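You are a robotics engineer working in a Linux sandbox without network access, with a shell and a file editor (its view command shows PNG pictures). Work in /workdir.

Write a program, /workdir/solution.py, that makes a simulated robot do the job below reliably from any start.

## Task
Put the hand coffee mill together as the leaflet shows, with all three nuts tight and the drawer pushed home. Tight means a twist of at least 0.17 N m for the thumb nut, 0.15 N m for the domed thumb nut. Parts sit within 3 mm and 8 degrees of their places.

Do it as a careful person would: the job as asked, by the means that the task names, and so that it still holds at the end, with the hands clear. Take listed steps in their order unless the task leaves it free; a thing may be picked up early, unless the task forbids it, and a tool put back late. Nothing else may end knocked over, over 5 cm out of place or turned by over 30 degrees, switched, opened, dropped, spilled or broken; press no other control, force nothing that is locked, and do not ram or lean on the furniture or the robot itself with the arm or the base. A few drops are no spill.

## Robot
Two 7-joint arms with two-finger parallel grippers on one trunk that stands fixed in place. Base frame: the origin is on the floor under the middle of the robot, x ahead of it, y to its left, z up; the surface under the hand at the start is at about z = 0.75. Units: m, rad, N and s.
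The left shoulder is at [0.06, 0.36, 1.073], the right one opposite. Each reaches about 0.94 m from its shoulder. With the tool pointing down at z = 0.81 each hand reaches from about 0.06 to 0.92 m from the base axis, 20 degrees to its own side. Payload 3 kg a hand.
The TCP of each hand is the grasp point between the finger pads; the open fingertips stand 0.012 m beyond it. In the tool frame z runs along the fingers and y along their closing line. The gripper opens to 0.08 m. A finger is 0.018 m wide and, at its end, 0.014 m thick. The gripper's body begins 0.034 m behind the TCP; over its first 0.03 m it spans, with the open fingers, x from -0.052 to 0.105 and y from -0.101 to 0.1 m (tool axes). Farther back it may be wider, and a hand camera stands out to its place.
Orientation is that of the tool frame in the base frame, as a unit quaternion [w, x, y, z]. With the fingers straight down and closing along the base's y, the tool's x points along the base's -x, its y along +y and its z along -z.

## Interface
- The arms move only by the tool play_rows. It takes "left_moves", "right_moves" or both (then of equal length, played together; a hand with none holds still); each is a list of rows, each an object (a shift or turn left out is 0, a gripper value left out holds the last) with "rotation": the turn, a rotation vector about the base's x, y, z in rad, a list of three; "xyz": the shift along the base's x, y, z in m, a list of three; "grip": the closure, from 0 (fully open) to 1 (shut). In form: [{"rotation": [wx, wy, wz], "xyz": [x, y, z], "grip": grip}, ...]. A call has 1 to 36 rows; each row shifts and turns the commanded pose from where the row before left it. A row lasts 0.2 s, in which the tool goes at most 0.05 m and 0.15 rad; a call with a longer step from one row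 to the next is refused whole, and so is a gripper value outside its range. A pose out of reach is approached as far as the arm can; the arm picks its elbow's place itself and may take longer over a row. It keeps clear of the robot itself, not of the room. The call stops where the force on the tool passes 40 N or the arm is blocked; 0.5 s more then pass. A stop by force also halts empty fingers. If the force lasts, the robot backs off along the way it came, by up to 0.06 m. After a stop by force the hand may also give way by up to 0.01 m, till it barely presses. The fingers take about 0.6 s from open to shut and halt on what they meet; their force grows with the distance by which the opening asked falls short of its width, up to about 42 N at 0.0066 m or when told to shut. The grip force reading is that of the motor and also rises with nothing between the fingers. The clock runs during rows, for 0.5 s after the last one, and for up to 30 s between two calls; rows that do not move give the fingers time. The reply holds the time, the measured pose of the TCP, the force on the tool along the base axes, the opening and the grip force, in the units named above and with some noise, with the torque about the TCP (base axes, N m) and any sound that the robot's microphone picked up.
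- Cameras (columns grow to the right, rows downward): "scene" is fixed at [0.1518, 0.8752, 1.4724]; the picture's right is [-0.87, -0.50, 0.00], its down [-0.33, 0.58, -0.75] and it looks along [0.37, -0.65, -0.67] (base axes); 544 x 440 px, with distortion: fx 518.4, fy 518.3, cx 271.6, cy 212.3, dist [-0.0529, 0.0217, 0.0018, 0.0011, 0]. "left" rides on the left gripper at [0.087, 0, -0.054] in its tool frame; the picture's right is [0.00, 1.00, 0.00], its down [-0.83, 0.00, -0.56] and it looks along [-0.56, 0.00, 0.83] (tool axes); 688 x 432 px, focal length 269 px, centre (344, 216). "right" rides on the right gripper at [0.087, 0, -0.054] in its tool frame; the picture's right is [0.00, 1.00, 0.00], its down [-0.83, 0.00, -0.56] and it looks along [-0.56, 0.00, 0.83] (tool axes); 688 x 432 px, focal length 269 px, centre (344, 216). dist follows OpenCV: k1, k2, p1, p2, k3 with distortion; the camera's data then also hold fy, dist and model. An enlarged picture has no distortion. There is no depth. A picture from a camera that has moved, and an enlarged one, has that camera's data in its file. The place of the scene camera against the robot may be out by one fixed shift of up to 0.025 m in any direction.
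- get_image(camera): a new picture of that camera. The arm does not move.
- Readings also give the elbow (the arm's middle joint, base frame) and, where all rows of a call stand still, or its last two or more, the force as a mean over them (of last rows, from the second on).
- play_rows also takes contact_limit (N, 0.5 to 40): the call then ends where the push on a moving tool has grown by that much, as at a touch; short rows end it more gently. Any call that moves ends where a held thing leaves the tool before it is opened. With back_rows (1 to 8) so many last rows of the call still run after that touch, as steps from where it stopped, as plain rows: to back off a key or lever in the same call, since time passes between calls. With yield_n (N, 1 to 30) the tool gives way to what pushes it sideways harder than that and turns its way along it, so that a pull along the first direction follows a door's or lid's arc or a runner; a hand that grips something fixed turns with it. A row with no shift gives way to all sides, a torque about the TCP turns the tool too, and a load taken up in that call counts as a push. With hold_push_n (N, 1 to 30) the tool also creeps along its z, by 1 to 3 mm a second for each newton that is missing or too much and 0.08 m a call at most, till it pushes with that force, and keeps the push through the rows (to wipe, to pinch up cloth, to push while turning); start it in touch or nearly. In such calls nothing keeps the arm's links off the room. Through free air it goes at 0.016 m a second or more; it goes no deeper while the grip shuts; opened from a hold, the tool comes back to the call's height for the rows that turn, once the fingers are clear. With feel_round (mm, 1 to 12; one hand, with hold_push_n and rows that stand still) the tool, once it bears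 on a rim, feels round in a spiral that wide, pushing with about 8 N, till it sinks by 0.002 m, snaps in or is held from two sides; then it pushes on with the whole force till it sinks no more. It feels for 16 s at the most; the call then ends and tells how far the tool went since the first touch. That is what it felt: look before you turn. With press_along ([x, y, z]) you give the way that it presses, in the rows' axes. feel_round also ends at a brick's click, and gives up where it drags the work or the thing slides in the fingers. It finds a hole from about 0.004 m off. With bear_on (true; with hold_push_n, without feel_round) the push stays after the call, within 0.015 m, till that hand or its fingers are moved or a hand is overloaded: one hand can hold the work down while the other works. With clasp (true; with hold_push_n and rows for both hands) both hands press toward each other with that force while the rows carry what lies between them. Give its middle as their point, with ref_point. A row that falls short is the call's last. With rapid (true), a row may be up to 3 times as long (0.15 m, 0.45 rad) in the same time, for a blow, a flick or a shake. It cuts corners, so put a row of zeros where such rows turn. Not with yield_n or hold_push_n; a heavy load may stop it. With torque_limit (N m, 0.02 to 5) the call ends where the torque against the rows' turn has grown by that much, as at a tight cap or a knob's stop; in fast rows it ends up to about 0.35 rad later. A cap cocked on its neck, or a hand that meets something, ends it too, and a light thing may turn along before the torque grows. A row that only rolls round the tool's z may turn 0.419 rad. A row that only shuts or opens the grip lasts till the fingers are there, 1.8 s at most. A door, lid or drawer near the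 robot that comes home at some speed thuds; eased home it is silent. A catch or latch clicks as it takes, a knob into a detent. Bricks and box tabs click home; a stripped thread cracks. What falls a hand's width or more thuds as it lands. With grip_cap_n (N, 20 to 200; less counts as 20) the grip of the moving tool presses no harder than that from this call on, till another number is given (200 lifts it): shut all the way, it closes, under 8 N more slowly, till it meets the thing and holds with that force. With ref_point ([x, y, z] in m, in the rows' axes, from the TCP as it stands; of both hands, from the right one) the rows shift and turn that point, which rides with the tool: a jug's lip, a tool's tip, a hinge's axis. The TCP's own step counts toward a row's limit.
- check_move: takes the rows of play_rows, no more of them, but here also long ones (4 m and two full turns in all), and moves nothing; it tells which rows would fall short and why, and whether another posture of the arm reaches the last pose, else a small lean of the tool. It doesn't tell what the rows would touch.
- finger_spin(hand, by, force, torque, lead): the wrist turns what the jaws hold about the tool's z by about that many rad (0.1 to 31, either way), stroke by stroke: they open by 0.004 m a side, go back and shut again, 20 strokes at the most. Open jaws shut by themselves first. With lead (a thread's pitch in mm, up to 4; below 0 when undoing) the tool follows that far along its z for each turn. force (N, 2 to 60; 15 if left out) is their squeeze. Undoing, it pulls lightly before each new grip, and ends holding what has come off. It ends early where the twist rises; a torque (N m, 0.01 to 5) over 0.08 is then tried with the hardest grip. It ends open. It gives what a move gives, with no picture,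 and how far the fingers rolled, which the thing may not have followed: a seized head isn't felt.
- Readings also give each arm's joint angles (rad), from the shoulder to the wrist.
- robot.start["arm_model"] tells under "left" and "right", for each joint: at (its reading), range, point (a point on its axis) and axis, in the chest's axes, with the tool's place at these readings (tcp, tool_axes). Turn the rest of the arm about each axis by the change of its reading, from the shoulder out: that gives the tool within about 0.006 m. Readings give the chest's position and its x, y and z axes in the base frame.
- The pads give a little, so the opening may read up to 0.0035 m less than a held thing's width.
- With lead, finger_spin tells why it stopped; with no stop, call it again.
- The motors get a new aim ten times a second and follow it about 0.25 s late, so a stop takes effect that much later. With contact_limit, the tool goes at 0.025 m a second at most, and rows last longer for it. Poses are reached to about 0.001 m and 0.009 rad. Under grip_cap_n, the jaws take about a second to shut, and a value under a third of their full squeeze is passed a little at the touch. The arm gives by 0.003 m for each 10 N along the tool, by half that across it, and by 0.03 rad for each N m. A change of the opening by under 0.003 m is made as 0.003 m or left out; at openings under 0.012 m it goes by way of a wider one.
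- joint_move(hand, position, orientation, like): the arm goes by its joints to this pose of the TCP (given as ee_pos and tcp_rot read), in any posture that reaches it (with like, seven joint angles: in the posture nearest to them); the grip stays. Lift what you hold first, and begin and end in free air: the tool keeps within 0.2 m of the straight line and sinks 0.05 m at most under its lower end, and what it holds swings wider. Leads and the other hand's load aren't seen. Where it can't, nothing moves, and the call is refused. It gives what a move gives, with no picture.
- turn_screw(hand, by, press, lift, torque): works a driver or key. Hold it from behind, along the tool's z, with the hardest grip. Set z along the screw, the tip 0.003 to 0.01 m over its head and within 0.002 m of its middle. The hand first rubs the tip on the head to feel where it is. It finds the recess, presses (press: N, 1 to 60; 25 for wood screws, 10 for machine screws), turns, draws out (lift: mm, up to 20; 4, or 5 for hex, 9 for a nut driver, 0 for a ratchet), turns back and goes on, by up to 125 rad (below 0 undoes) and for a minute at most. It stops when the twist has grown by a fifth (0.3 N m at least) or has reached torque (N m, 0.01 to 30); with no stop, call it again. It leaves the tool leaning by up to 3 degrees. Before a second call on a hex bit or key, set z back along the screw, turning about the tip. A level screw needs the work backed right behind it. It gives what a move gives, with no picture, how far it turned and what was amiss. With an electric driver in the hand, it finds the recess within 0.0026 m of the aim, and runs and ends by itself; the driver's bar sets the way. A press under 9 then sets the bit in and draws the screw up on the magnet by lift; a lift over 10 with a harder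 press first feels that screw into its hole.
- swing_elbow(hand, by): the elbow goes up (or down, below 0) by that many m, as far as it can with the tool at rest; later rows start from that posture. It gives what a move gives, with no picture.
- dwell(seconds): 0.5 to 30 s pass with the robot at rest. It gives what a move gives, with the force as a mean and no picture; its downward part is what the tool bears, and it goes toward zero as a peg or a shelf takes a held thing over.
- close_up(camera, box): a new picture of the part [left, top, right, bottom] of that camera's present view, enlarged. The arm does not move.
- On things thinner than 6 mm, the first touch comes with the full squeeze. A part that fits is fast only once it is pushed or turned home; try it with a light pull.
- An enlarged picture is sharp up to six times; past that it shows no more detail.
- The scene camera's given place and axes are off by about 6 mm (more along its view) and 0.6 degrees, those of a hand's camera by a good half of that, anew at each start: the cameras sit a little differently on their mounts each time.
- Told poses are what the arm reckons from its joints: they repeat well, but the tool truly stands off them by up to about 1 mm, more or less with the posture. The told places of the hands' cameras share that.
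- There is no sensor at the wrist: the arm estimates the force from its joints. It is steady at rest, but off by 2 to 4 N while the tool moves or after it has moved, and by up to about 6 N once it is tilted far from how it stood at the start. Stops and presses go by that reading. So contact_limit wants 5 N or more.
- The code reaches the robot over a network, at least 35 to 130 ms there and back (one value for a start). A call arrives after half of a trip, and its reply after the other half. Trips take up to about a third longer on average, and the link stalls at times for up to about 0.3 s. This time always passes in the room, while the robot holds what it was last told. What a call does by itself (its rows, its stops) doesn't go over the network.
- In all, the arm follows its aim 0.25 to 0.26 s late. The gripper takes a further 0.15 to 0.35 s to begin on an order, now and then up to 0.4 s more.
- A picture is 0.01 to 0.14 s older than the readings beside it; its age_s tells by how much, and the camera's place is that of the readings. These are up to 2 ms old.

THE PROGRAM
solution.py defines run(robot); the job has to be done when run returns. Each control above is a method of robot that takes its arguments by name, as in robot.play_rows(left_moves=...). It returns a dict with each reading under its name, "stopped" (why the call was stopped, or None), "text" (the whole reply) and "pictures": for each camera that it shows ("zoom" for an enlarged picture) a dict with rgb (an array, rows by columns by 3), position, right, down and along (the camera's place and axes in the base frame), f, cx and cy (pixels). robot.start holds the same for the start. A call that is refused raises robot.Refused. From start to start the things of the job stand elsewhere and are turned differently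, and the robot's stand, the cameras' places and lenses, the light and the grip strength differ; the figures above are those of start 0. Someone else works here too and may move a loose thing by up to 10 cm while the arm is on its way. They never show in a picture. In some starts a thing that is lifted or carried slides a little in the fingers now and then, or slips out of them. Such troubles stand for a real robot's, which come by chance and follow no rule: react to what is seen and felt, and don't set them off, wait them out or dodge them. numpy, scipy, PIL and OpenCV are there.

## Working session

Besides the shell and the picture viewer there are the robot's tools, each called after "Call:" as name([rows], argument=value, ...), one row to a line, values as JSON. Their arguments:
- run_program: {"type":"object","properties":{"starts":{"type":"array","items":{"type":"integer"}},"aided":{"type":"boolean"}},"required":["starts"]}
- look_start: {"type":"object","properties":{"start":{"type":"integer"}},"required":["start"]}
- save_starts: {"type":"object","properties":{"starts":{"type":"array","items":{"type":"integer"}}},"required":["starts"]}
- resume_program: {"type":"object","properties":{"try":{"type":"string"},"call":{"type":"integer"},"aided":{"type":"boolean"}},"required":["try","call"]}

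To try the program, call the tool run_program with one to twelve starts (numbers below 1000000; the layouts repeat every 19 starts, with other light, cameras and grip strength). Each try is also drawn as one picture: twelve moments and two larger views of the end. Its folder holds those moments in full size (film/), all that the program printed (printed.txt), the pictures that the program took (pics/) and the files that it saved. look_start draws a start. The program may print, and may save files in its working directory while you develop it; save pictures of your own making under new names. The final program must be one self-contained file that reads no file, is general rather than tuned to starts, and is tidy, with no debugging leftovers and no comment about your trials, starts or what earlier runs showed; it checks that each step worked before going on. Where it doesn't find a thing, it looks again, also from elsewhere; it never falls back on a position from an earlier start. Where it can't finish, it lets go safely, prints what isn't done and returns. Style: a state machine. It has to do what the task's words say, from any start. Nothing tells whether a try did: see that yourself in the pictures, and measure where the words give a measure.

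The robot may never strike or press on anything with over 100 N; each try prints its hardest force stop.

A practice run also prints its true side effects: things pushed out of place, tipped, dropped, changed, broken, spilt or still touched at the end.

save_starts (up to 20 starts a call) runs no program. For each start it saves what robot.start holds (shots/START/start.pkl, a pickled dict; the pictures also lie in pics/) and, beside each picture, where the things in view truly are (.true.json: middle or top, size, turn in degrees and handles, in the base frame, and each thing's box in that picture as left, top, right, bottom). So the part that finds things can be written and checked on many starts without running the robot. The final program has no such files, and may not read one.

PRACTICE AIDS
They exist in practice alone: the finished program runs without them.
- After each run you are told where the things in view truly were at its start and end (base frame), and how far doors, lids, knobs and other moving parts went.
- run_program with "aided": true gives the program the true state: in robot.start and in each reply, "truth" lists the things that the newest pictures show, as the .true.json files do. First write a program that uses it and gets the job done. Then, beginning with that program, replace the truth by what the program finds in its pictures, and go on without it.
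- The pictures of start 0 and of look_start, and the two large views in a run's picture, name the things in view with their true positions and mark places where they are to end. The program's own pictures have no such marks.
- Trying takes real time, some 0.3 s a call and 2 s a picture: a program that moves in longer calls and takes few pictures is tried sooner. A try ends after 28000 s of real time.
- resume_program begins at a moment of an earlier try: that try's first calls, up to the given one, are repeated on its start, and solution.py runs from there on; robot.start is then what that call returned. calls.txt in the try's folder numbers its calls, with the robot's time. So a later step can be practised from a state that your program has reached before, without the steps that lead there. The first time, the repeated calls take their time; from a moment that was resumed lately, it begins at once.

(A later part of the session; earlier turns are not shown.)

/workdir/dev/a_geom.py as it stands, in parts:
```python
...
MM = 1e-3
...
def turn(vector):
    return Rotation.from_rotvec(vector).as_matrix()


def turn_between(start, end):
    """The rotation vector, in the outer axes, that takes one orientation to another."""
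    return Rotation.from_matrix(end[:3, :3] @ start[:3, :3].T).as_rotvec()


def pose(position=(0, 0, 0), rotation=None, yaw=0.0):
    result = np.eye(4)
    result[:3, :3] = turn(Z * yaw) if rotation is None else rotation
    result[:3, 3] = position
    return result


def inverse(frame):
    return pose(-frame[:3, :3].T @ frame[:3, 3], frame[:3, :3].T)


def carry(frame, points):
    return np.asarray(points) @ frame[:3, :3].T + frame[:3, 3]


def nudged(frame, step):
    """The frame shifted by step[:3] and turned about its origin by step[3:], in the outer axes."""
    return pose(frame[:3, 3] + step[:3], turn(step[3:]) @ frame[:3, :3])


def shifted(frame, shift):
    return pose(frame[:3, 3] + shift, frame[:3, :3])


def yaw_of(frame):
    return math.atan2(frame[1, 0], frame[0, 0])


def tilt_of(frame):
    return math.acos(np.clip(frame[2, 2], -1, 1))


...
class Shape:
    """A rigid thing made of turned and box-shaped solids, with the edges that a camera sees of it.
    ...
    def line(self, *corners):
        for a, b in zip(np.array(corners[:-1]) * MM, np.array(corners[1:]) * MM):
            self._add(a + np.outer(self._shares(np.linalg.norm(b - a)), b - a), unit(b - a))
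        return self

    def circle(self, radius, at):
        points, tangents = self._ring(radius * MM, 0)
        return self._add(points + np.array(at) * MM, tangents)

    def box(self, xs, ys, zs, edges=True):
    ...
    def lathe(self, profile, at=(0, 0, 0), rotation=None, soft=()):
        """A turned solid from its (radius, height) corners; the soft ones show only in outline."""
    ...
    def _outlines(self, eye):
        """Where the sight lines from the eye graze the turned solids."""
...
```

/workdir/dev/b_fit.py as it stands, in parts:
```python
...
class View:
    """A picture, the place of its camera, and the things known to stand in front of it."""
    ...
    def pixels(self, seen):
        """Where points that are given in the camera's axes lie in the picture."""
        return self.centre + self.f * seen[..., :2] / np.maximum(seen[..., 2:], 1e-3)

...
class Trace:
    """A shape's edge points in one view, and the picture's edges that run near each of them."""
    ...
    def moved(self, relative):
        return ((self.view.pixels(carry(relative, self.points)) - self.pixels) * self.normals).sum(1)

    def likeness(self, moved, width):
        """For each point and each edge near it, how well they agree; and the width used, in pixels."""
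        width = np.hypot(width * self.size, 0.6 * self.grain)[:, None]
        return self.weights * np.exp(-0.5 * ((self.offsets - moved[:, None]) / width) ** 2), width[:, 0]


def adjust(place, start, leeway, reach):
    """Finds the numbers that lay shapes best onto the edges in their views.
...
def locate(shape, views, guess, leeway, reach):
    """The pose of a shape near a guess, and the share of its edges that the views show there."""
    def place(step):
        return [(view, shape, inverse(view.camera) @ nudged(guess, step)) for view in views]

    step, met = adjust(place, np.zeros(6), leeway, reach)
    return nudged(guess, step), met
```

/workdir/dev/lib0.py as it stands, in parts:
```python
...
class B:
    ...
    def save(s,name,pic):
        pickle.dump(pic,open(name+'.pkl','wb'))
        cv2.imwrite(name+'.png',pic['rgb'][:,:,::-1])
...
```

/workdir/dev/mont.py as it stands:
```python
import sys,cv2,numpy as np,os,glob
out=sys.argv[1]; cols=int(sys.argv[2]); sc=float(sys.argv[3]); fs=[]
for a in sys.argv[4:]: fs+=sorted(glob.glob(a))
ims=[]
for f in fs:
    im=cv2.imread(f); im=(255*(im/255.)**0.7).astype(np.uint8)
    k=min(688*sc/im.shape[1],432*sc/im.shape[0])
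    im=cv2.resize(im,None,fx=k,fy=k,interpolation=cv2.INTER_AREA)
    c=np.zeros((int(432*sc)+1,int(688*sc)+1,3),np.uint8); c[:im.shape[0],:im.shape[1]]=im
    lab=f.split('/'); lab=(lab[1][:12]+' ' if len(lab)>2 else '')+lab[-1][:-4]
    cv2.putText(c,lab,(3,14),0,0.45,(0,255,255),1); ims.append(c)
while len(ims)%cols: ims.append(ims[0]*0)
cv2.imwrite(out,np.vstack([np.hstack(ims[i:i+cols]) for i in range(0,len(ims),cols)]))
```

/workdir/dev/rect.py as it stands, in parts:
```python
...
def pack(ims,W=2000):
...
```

```bash
cd /workdir; R=runs/004_start0; grep -E '^(cal|fing|hand)' $R/printed.txt; python3 dev/mont.py m1.png 3 1 $R/fing0.png $R/fing4.png $R/fing7.png $R/fing10.png $R/fing4_w.png $R/hand?.png $R/tips?.png
```

```text
cal0 [0.009, 0.215, 0.154, 2.126, -0.044, 0.801, 0.188]
cal1 [-0.122, 0.227, 0.291, 2.122, -0.091, 0.805, -1.171]
cal2 [0.162, 0.213, 0.0, 2.124, -0.005, 0.805, 1.566]
cal3 [1.403, 1.484, -1.71, 2.012, 1.431, 1.658, 2.07]
cal4 [1.098, 1.201, -1.468, 1.58, 1.019, 1.829, -0.463]
cal5 [1.887, 1.302, -1.731, 2.522, 1.48, 1.206, -0.682]
fing0 [1.047, 1.089, -1.695, 2.41, 1.152, 1.292, -1.34]
fing4 [1.042, 1.087, -1.693, 2.405, 1.145, 1.299, -1.337]
fing7 [1.042, 1.087, -1.693, 2.405, 1.145, 1.299, -1.337]
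fing10 [1.042, 1.087, -1.693, 2.405, 1.145, 1.299, -1.337]
hand0 [1.923, 1.316, -1.888, 2.122, 1.185, 1.693, -0.257]
hand1 [1.963, 1.185, -1.852, 2.128, 1.1, 1.593, -1.194]
```

View /workdir/m1.png

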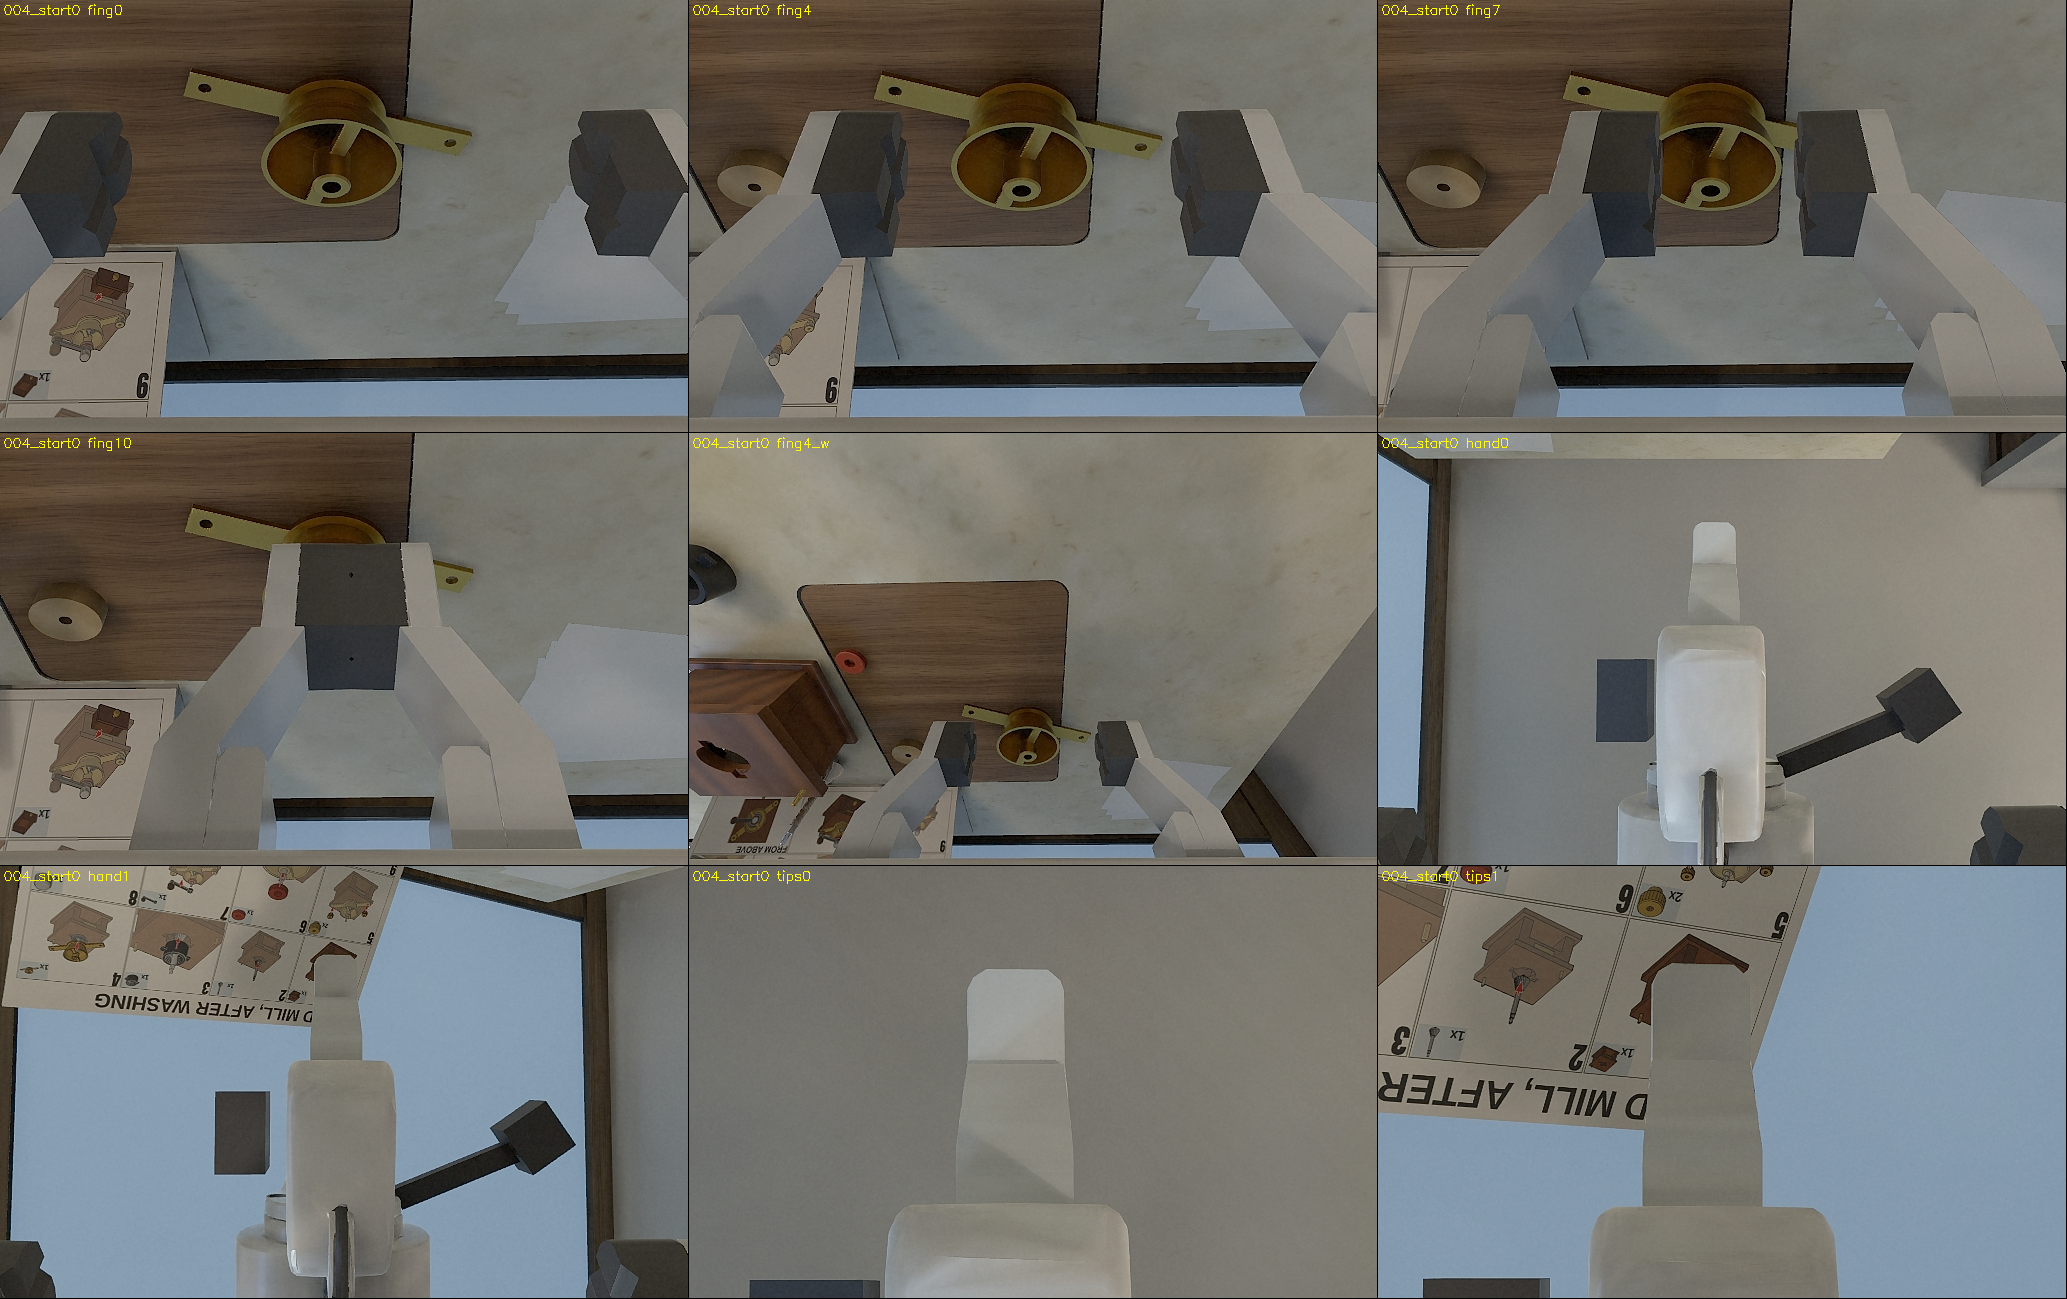

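```bash
cd /workdir; cat > dev/dimfit.py <<'EOF'
import sys,pickle,time
exec(open('dev/a_geom.py').read()+open('dev/b_fit.py').read())
from dev.rect import pack
def load(n): return pickle.load(open('runs/'+n+'.pkl','rb'))
def draw(view,shape,T,im=None,col=(0,255,0)):
    if im is None: im=(255*(view.rgb[:,:,::-1]/255.)**0.6).astype(np.uint8).copy()
    rel=inverse(view.camera)@T
    t=Trace(view,shape,rel,0.6*MM)
    if len(t.points):
        m=t.likeness(np.zeros(len(t.points)),0.2*MM)[0].max(1)
        for (u,v),k in zip(t.pixels,m): cv2.circle(im,(int(u*16),int(v*16)),10,col if k>0.4 else (0,0,255),-1,cv2.LINE_AA,4)
    return im
def dimfit(build,dims,lee,views,T0,plee,reach,vlee=0.3):
    """dims dict -> shape. Numeric fit on matched edges by re-matching the nearest model point."""
    keys=[k for k in dims if lee.get(k,lee['*'])>0]
    x=np.array([dims[k]*MM for k in keys]+[0]*6+[0]*(3*len(views)))
    L=np.array([lee.get(k,lee['*'])*MM for k in keys]+[max(v,1e-7) for v in plee]+[vlee*MM]*(3*len(views))); x0=x.copy(); n=len(keys)
    def rels(x): return [inverse(shifted(v.camera,x[n+6+3*i:n+9+3*i]))@nudged(T0,x[n:n+6]) for i,v in enumerate(views)]
    def shp(x): return build({**dims,**{k:x[i]/MM for i,k in enumerate(keys)}})
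    from scipy.spatial import cKDTree
    for stage in [reach,reach*.7,reach*.5,1*MM,.8*MM,.6*MM,.5*MM,.5*MM]:
        s=shp(x); R=rels(x); tr=[Trace(v,s,r,stage) for v,r in zip(views,R)]
        J=[]
        for i in range(len(x)):
            h=2e-5; xx=x.copy(); xx[i]+=h
            if i<n:
                s2=shp(xx); col=[]
                for t,r in zip(tr,R):
                    P,Tn=(np.vstack(c) for c in zip(*[(s2.points,s2.tangents),*s2._outlines(inverse(r)[:3,3])]))
                    d,j=cKDTree(P).query(t.points)
                    dd=P[j]-t.points; dd-=Tn[j]*(dd*Tn[j]).sum(1)[:,None]; dd[np.linalg.norm(dd,axis=1)>4*h]=0
                    col.append(((t.view.pixels(carry(r,t.points+dd))-t.pixels)*t.normals).sum(1))
                J.append(np.concatenate(col)/h)
            else: J.append(np.concatenate([t.moved(r) for t,r in zip(tr,rels(xx))])/h)
        J=np.array(J).T; ends=np.cumsum([len(t.points) for t in tr])[:-1]; step=np.zeros(len(x)); pull=20/L**2
        for width in np.geomspace(.5*stage,max(.2*stage,.12*MM),6):
            aims,trust=[],[]
            for t,mv in zip(tr,np.split(J@step,ends)):
                lk,px=t.likeness(mv,width); tot=lk.sum(1); aims.append((lk*t.offsets).sum(1)/np.maximum(tot,1e-9)); trust.append(tot/(tot+.15)/px**2)
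            aims,trust=np.concatenate(aims),np.concatenate(trust)
            H=J.T@(J*trust[:,None])+np.diag(pull)
            step=np.linalg.solve(H,J.T@(trust*aims)-pull*(x-x0))
        x+=step
    sd=np.sqrt(np.diag(np.linalg.inv(H))*20)
    print(' '.join('%s=%.2f(%.2f)'%(k,x[i]/MM,sd[i]/MM) for i,k in enumerate(keys)))
    T=nudged(T0,x[n:n+6]); print('pose',T[:3,3].round(5),np.degrees(yaw_of(T)).round(2),np.degrees(tilt_of(T)).round(2),'views',(x[n+6:]/MM).round(2))
    s=shp(x); ims=[]
    for v,r in zip(views,rels(x)): ims.append(draw(v,s,v.camera@r))
    return ims
def case(d):
    s=Shape(2.0); H=d['H']; w=74
    s.box((-w,w),(-w,w),(H-d['t'],H))
    s.circle(d['r'],(0,0,H))
    for k in (-1,1):
        s.line((k*24.5,d['nw'],H),(k*d['nl'],d['nw'],H),(k*d['nl'],-d['nw'],H),(k*24.5,-d['nw'],H))
        s.lathe([(3,H),(3,d['sh']-1.5),(2,d['sh']),(0,d['sh'])],at=(k*d['s'],k*d['s'],0),soft=(1,))
    return s
if __name__=='__main__':
    pics=[load('004_start0/cal%d'%i) for i in range(6)]+[load('003_start0/case_'+n) for n in ('top','side')]
    views=[View(p) for p in pics]
    D=dict(H=87,t=10,r=24.3,nw=6,nl=33.5,sh=105,s=58); s=case(D)
    T0=pose([.622,.269,.75],yaw=np.radians(-2))
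    def place(x): 
        M=nudged(np.eye(4),x[6:12]); return [(v,s,inverse(v.told@M)@nudged(T0,x[:6])) for v in views]
    t=time.time()
    x,m=adjust(place,np.zeros(12),[.01,.01,.005,.003,.003,.03,.004,.004,.004,.006,.006,.006],0.010)
    print(x.round(5),m,time.time()-t)
    M=nudged(np.eye(4),x[6:12]); np.save('dev/mount0.npy',M)
    views=[View(p,M) for p in pics]
    T=nudged(T0,x[:6])
    for v in views:
        Tv,m=locate(s,[v],T,[.003]*3+[.02]*3,0.002); print(((Tv[:3,3]+87*MM*Tv[:3,2]-T[:3,3]-87*MM*T[:3,2])/MM).round(2),np.degrees(turn_between(T,Tv)).round(2),round(m,2))
    views+=[View(load('004_start0/stud%d'%i),M) for i in range(4)]
    ims=dimfit(case,D,{'*':2,'H':0},views,T,[.002]*3+[.003]*3,0.002)
    cv2.imwrite('m1.png',pack(ims,2064))
EOF
python3 -m dev.dimfit
```

```text
[ 7.00e-05 -7.80e-04 -6.20e-04  1.01e-03  8.00e-05 -3.54e-03 -5.70e-04
  1.55e-03 -4.02e-03 -4.80e-03 -2.75e-03  5.49e-03] 0.7049218830680433 0.3024475574493408
[-0.05 -0.09  0.1 ] [ 0.07 -0.11  0.01] 0.83
[ 0.14 -0.04  0.25] [-0.05  0.16 -0.07] 0.82
[-0.1  -0.1  -0.01] [ 0.06 -0.18 -0.06] 0.8
[-0.04  0.5  -0.38] [-0.43 -0.05  0.09] 0.74
[-0.19  0.22 -0.05] [-0.06  0.01  0.04] 0.81
[ 0.26  0.13 -0.  ] [0.09 0.07 0.09] 0.7
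[ 0.17 -0.17  0.04] [-0.21 -0.11  0.07] 0.76
[ 0.12 -0.08 -0.23] [0.07 0.1  0.06] 0.73
t=11.54(0.20) r=24.37(0.07) nw=6.35(0.13) nl=33.65(0.16) sh=105.28(0.15) s=58.14(0.05)
pose [0.62206 0.26824 0.7493 ] -2.2 0.04 views [ 0.02  0.09 -0.09 -0.05  0.16 -0.18  0.05  0.12 -0.03  0.12 -0.25  0.31
  0.19 -0.12  0.04 -0.17 -0.1  -0.07 -0.16  0.21 -0.08 -0.1   0.1   0.13
  0.04 -0.05  0.02  0.27 -0.07  0.15 -0.13 -0.18 -0.04 -0.09  0.08 -0.15]
```

View /workdir/m1.png

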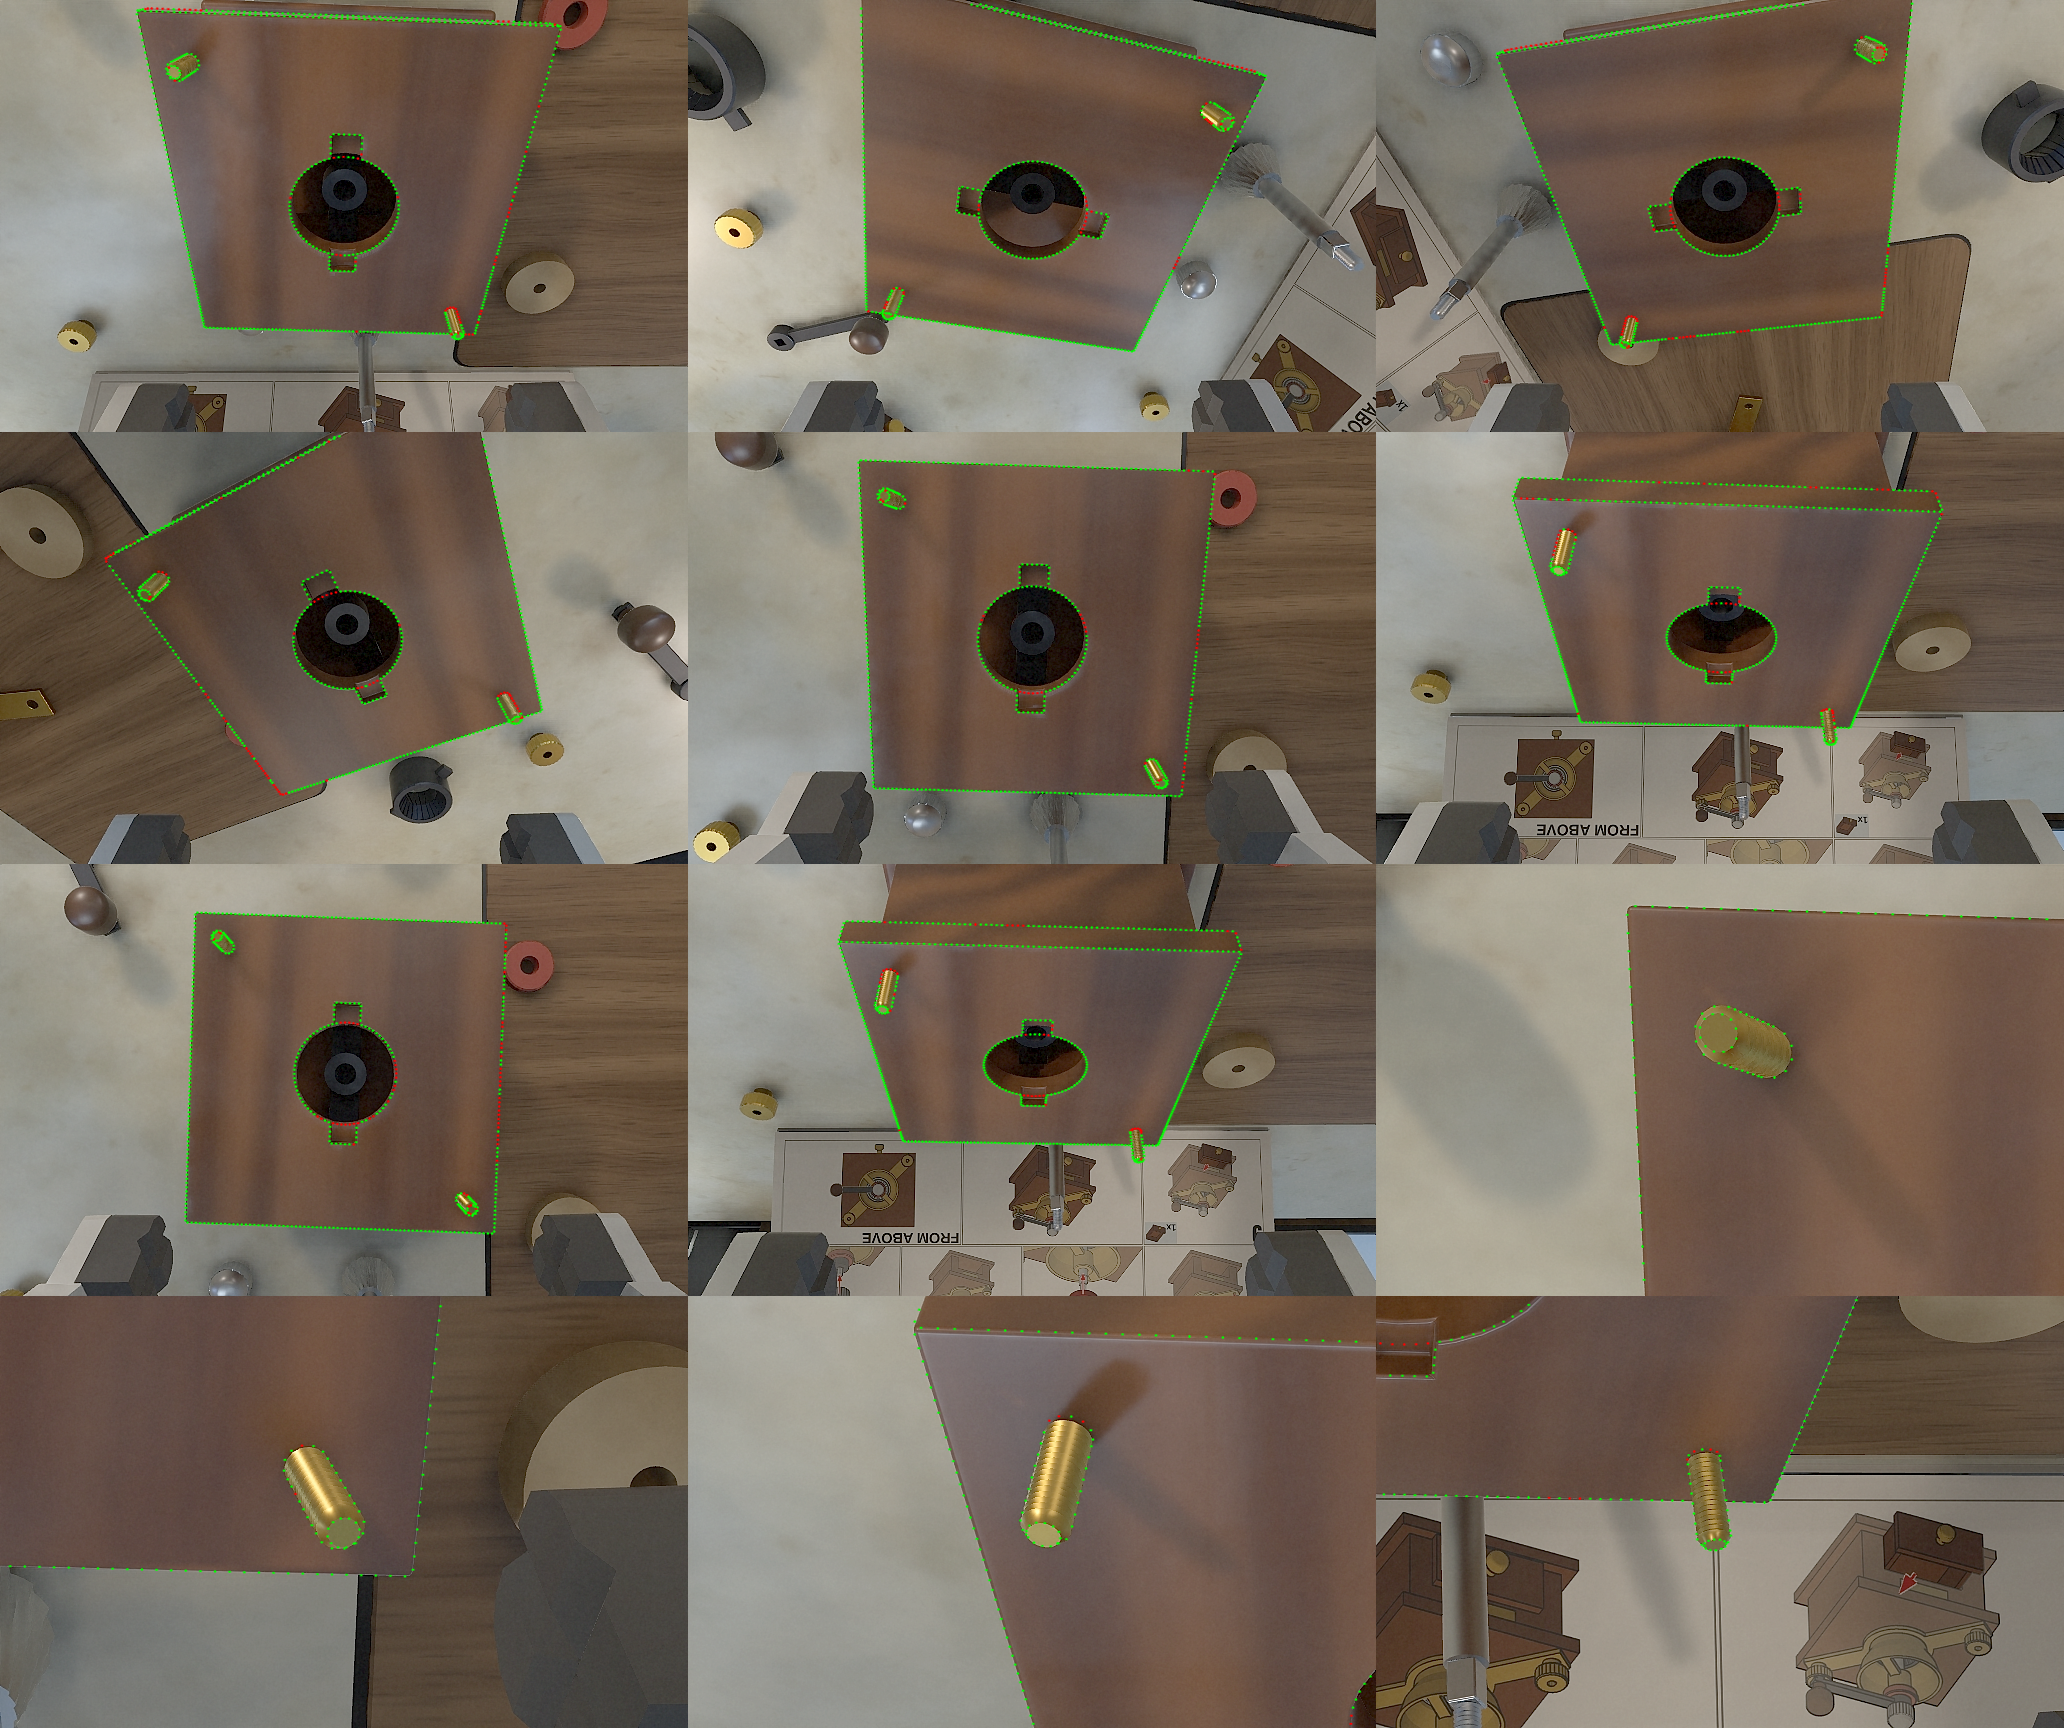

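```bash
cd /workdir; cat > dev/dim2.py <<'EOF'
from dev.dimfit import *
M=np.load('dev/mount0.npy')
def V(*ns): return [View(load(n if '/' in n else '003_start0/'+n),M) for n in ns]
def P(x,y,yaw,off=(0,0)): 
    T=pose([x,y-0.0006,.7494],yaw=np.radians(yaw)); return T@pose([off[0]*MM,off[1]*MM,0])
def ring(d):
    s=Shape(1.0); R=d['R'];H=31
    s.lathe([(15,0),(R,0),(R,H-d['c']),(R-d['c'],H),(d['ri'],H),(d['rw'],d['zw']),(15,0)],soft=(5,))
    for k in(-1,1): s.box((k*22.8,k*d['L']),(-d['w'],d['w']),(d['z0'],d['z1']))
    return s
def nut(d):
    s=Shape(.6); R=d['R'];H=d['H']
    return s.lathe([(d['rh'],0),(d['rn'],0),(d['rn'],d['z0']),(R,d['z0']),(R,H-d['c']),(R-d['c'],H),(d['rh'],H),(d['rh'],0)])
def dome(d):
    s=Shape(.6); R=d['R'];H=d['H']; a=np.linspace(0,np.pi/2,7)
    return s.lathe([(0,0),(R,0),(R,d['z0'])]+[(d['rd']*np.cos(t) if t<1.5 else 0,d['z0']+(H-d['z0'])*np.sin(t)) for t in a],soft=(4,5,6,7,8))
def collar(d):
    s=Shape(.7); R=d['R'];H=8;c=d['c']
    return s.lathe([(d['rl'],0),(R-c,0),(R,c),(R,H-c),(R-c,H),(d['rh'],H),(d['rl'],4),(d['rl'],0)],soft=(6,))
def hopper(d):
    s=Shape(1.2)
    s.lathe([(d['r0'],0),(d['R0'],0),(d['R0'],d['z0']),(d['R1'],d['z1']),(d['R'],d['H']),(d['Ri'],d['H']),(d['r0'],d['zi']),(d['r0'],0)],soft=(3,))
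    s.lathe([(d['rh'],22),(d['rb'],22),(d['rb'],d['Hb']-1),(d['rb']-1,d['Hb']),(d['rh'],d['Hb']),(d['rh'],22)])
    for k in(-1,1):
        s.box((k*30.5,k*d['L']),(-d['w'],d['w']),(0,d['t'])); s.circle(d['re'],(k*d['e'],0,d['t']))
        s.box((-d['bw'],d['bw']),(k*10,k*38),(30,d['bz']))
    return s
def crank(d):
    s=Shape(.8); q=d['q']; L=d['L']; h=d['h']
    s.lathe([(0,0),(d['R'],0),(d['R'],h-.6),(d['R']-.6,h),(0,h)])
    s.line((q,q,h),(-q,q,h),(-q,-q,h),(q,-q,h),(q,q,h))
    s.box((8.5,d['E']),(-d['w'],d['w']),(d['z0'],d['z1']))
    a=np.linspace(0,np.pi/2,6)
    s.lathe([(0,0),(5,0),(5,d['z0']),(6,d['z1']),(6,d['k0']-3),(d['rk']-3,d['k0']-2),(d['rk'],d['k0']+1)]+[(d['rk']*np.cos(t) if t<1.5 else 0,d['k1']+(d['H']-d['k1'])*np.sin(t)) for t in a],at=(L,0,0),soft=(4,5,6,7,8,9,10,11))
    return s
def spindle(d):
    s=Shape(.8); q=d['q']; H=d['H']
    s.lathe([(0,0),(4,0),(4,d['c0']),(d['R0'],d['c0']),(d['R1'],d['c1']),(d['r'],d['c1']),(d['r'],d['s0']),(0,d['s0'])])
    s.box((-q,q),(-q,q),(d['s0'],d['s1']))
    s.lathe([(d['rt'],d['s1']),(d['rt'],H-1.5),(d['tip'],H),(0,H)],soft=(1,))
    return s
def drawer(d):
    s=Shape(2.); w=d['w'];H=d['H'];t=d['t']; L=d['L']; F=d['F']
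    s.box((-F,F),(-d['ft'],0),(0,d['FH']))
    for k in(-1,1): s.box((k*w,k*(w-t)),(0,L-t),(0,H))
    s.box((-w,w),(L-t,L),(0,H)); s.box((-w+t,w-t),(0,L-t),(0,d['b']))
    s.lathe([(d['rn'],0),(d['rn'],d['k0']-2),(d['rk'],d['k0']+1),(d['rk'],d['k1']-1.5),(d['rk']-2,d['k1']),(0,d['k1'])],at=(0,-d['ft'],d['kz']),rotation=turn(X*np.pi/2),soft=(2,3))
    return s
pl=[.002,.002,.0003,1e-4,1e-4,.02]
ims=[]
which=sys.argv[1:]
if 'a' in which:
  ims+=dimfit(ring,dict(R=23.5,c=1,ri=18.5,rw=13,zw=18,L=32.5,w=5,z0=15,z1=20),{'*':2},V('ring_top','ring_side'),P(.444,.287,-62),pl,.0015)
  ims+=dimfit(nut,dict(R=12.3,H=18,c=1,rh=3.2,rn=6.5,z0=7),{'*':1},V('nut_top','nut_side'),P(.44,.187,0),pl,.0015)
  ims+=dimfit(dome,dict(R=12.3,H=19.5,z0=13,rd=11.8),{'*':1},V('dome_side','spindle_top','spindle_side2'),P(.756,.195,0),pl,.0015)
  ims+=dimfit(collar,dict(R=16,c=1,rh=6,rl=5.4),{'*':1},V('collar_top','collar_side'),P(.552,.386,0),pl,.0015)
if 'b' in which:
  ims+=dimfit(hopper,dict(r0=23,R0=33,z0=4,R1=33,z1=12,R=41,H=36,Ri=38,zi=8,rh=5.3,rb=11,Hb=54,L=93,w=12,t=4,re=4,e=82,bw=5,bz=36),{'*':2},V('hopper_top','hopper_side','hopper_side2'),P(.667,.592,71),pl,.002)
  ims+=dimfit(crank,dict(R=10.3,h=10,q=3.75,L=85,E=91,w=6,z0=3,z1=7,k0=18,rk=13,k1=30,H=38),{'*':2},V('crank_top','crank_side'),P(.488,.1,25,(-43.8,0)),pl,.002)
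  ims+=dimfit(spindle,dict(c0=9,R0=16.5,R1=7.8,c1=36,r=5,s0=95,s1=104,q=3.5,rt=3,H=117,tip=2),{'*':2},V('spindle_side','spindle_side2','spindle_side3','spindle_top'),P(.753,.283,-66),pl,.002)
if 'c' in which:
  ims+=dimfit(drawer,dict(w=40,H=36,t=5,L=113,F=45,FH=42,ft=9,b=4,rn=4,rk=9,k0=11,k1=21,kz=21),{'*':3},V('drawer_top','drawer_side'),P(.495,-.053,137,(0,-41.5)),pl,.004)
cv2.imwrite('m1.png',pack(ims,2064))
EOF
python3 -m dev.dim2 a; cp m1.png m2.png;  python3 -m dev.dim2 b c
```

```text
R=23.48(0.05) c=0.98(0.07) ri=18.42(0.06) rw=12.91(0.13) zw=17.97(1.99) L=32.48(0.12) w=5.03(0.11) z0=15.78(0.26) z1=19.75(0.19)
pose [0.44461 0.28699 0.74973] -62.06 0.0 views [-0.04  0.36  0.01  0.03 -0.38 -0.34]
R=12.53(0.05) H=18.29(0.37) c=1.01(0.07) rh=3.29(0.08) rn=6.72(0.34) z0=8.14(0.40)
pose [0.44018 0.18683 0.74954] -0.0 0.0 views [ 0.11  0.18  0.01 -0.11 -0.19 -0.15]
R=12.53(0.06) H=19.42(0.34) z0=13.22(0.17) rd=12.18(0.08)
pose [0.75644 0.19362 0.74963] -0.0 0.0 views [ 0.03 -0.11  0.1  -0.25 -0.16  0.03  0.21  0.28 -0.36]
R=16.03(0.05) c=1.00(0.06) rh=6.15(0.08) rl=5.56(0.09)
pose [0.55314 0.38439 0.74956] -0.0 0.0 views [ 0.09 -0.1  -0.01 -0.11  0.13 -0.16]
r0=22.95(0.11) R0=33.89(0.10) z0=4.03(0.17) R1=30.38(0.90) z1=13.27(1.80) R=40.48(0.07) H=34.23(0.12) Ri=37.17(0.08) zi=5.56(0.27) rh=5.36(0.14) rb=10.98(0.06) Hb=53.95(0.14) L=93.31(0.17) w=12.90(0.07) t=2.17(0.12) re=2.33(0.24) e=82.44(0.34) bw=4.90(0.07) bz=37.46(0.26)
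pose [0.66724 0.59089 0.75002] 70.35 0.0 views [ 0.29 -0.66  0.03 -0.14  0.35 -0.35 -0.16  0.32 -0.3 ]
R=10.43(0.06) h=10.12(0.23) q=3.70(0.13) L=85.08(0.15) E=91.89(0.27) w=5.63(0.06) z0=4.09(0.23) z1=7.82(0.21) k0=19.48(0.30) rk=12.84(0.09) k1=31.66(0.73) H=38.13(0.68)
pose [0.44804 0.08002 0.74954] 25.29 0.0 views [-0.16 -0.17  0.    0.17  0.19 -0.14]
c0=10.36(0.48) R0=16.27(0.09) R1=7.60(0.09) c1=37.18(0.44) r=4.91(0.04) s0=96.34(0.40) s1=105.32(0.40) q=3.21(0.08) rt=2.78(0.11) H=115.80(0.41) tip=2.63(0.16)
pose [0.753   0.28177 0.74949] -65.36 0.0 views [ 0.12  0.05 -0.04  0.11  0.03 -0.03  0.08 -0.01  0.03 -0.31 -0.06 -0.06]
w=39.99(0.10) H=35.81(0.23) t=4.80(0.10) L=116.26(0.20) F=44.65(0.39) FH=42.18(0.55) ft=7.52(0.16) b=4.91(0.32) rn=3.88(0.52) rk=8.67(0.35) k0=9.44(0.36) k1=19.16(0.37) kz=20.97(0.53)
pose [ 0.52604 -0.02159  0.7495 ] 137.17 0.0 views [-0.22 -0.27  0.02  0.16  0.23 -0.12]
```

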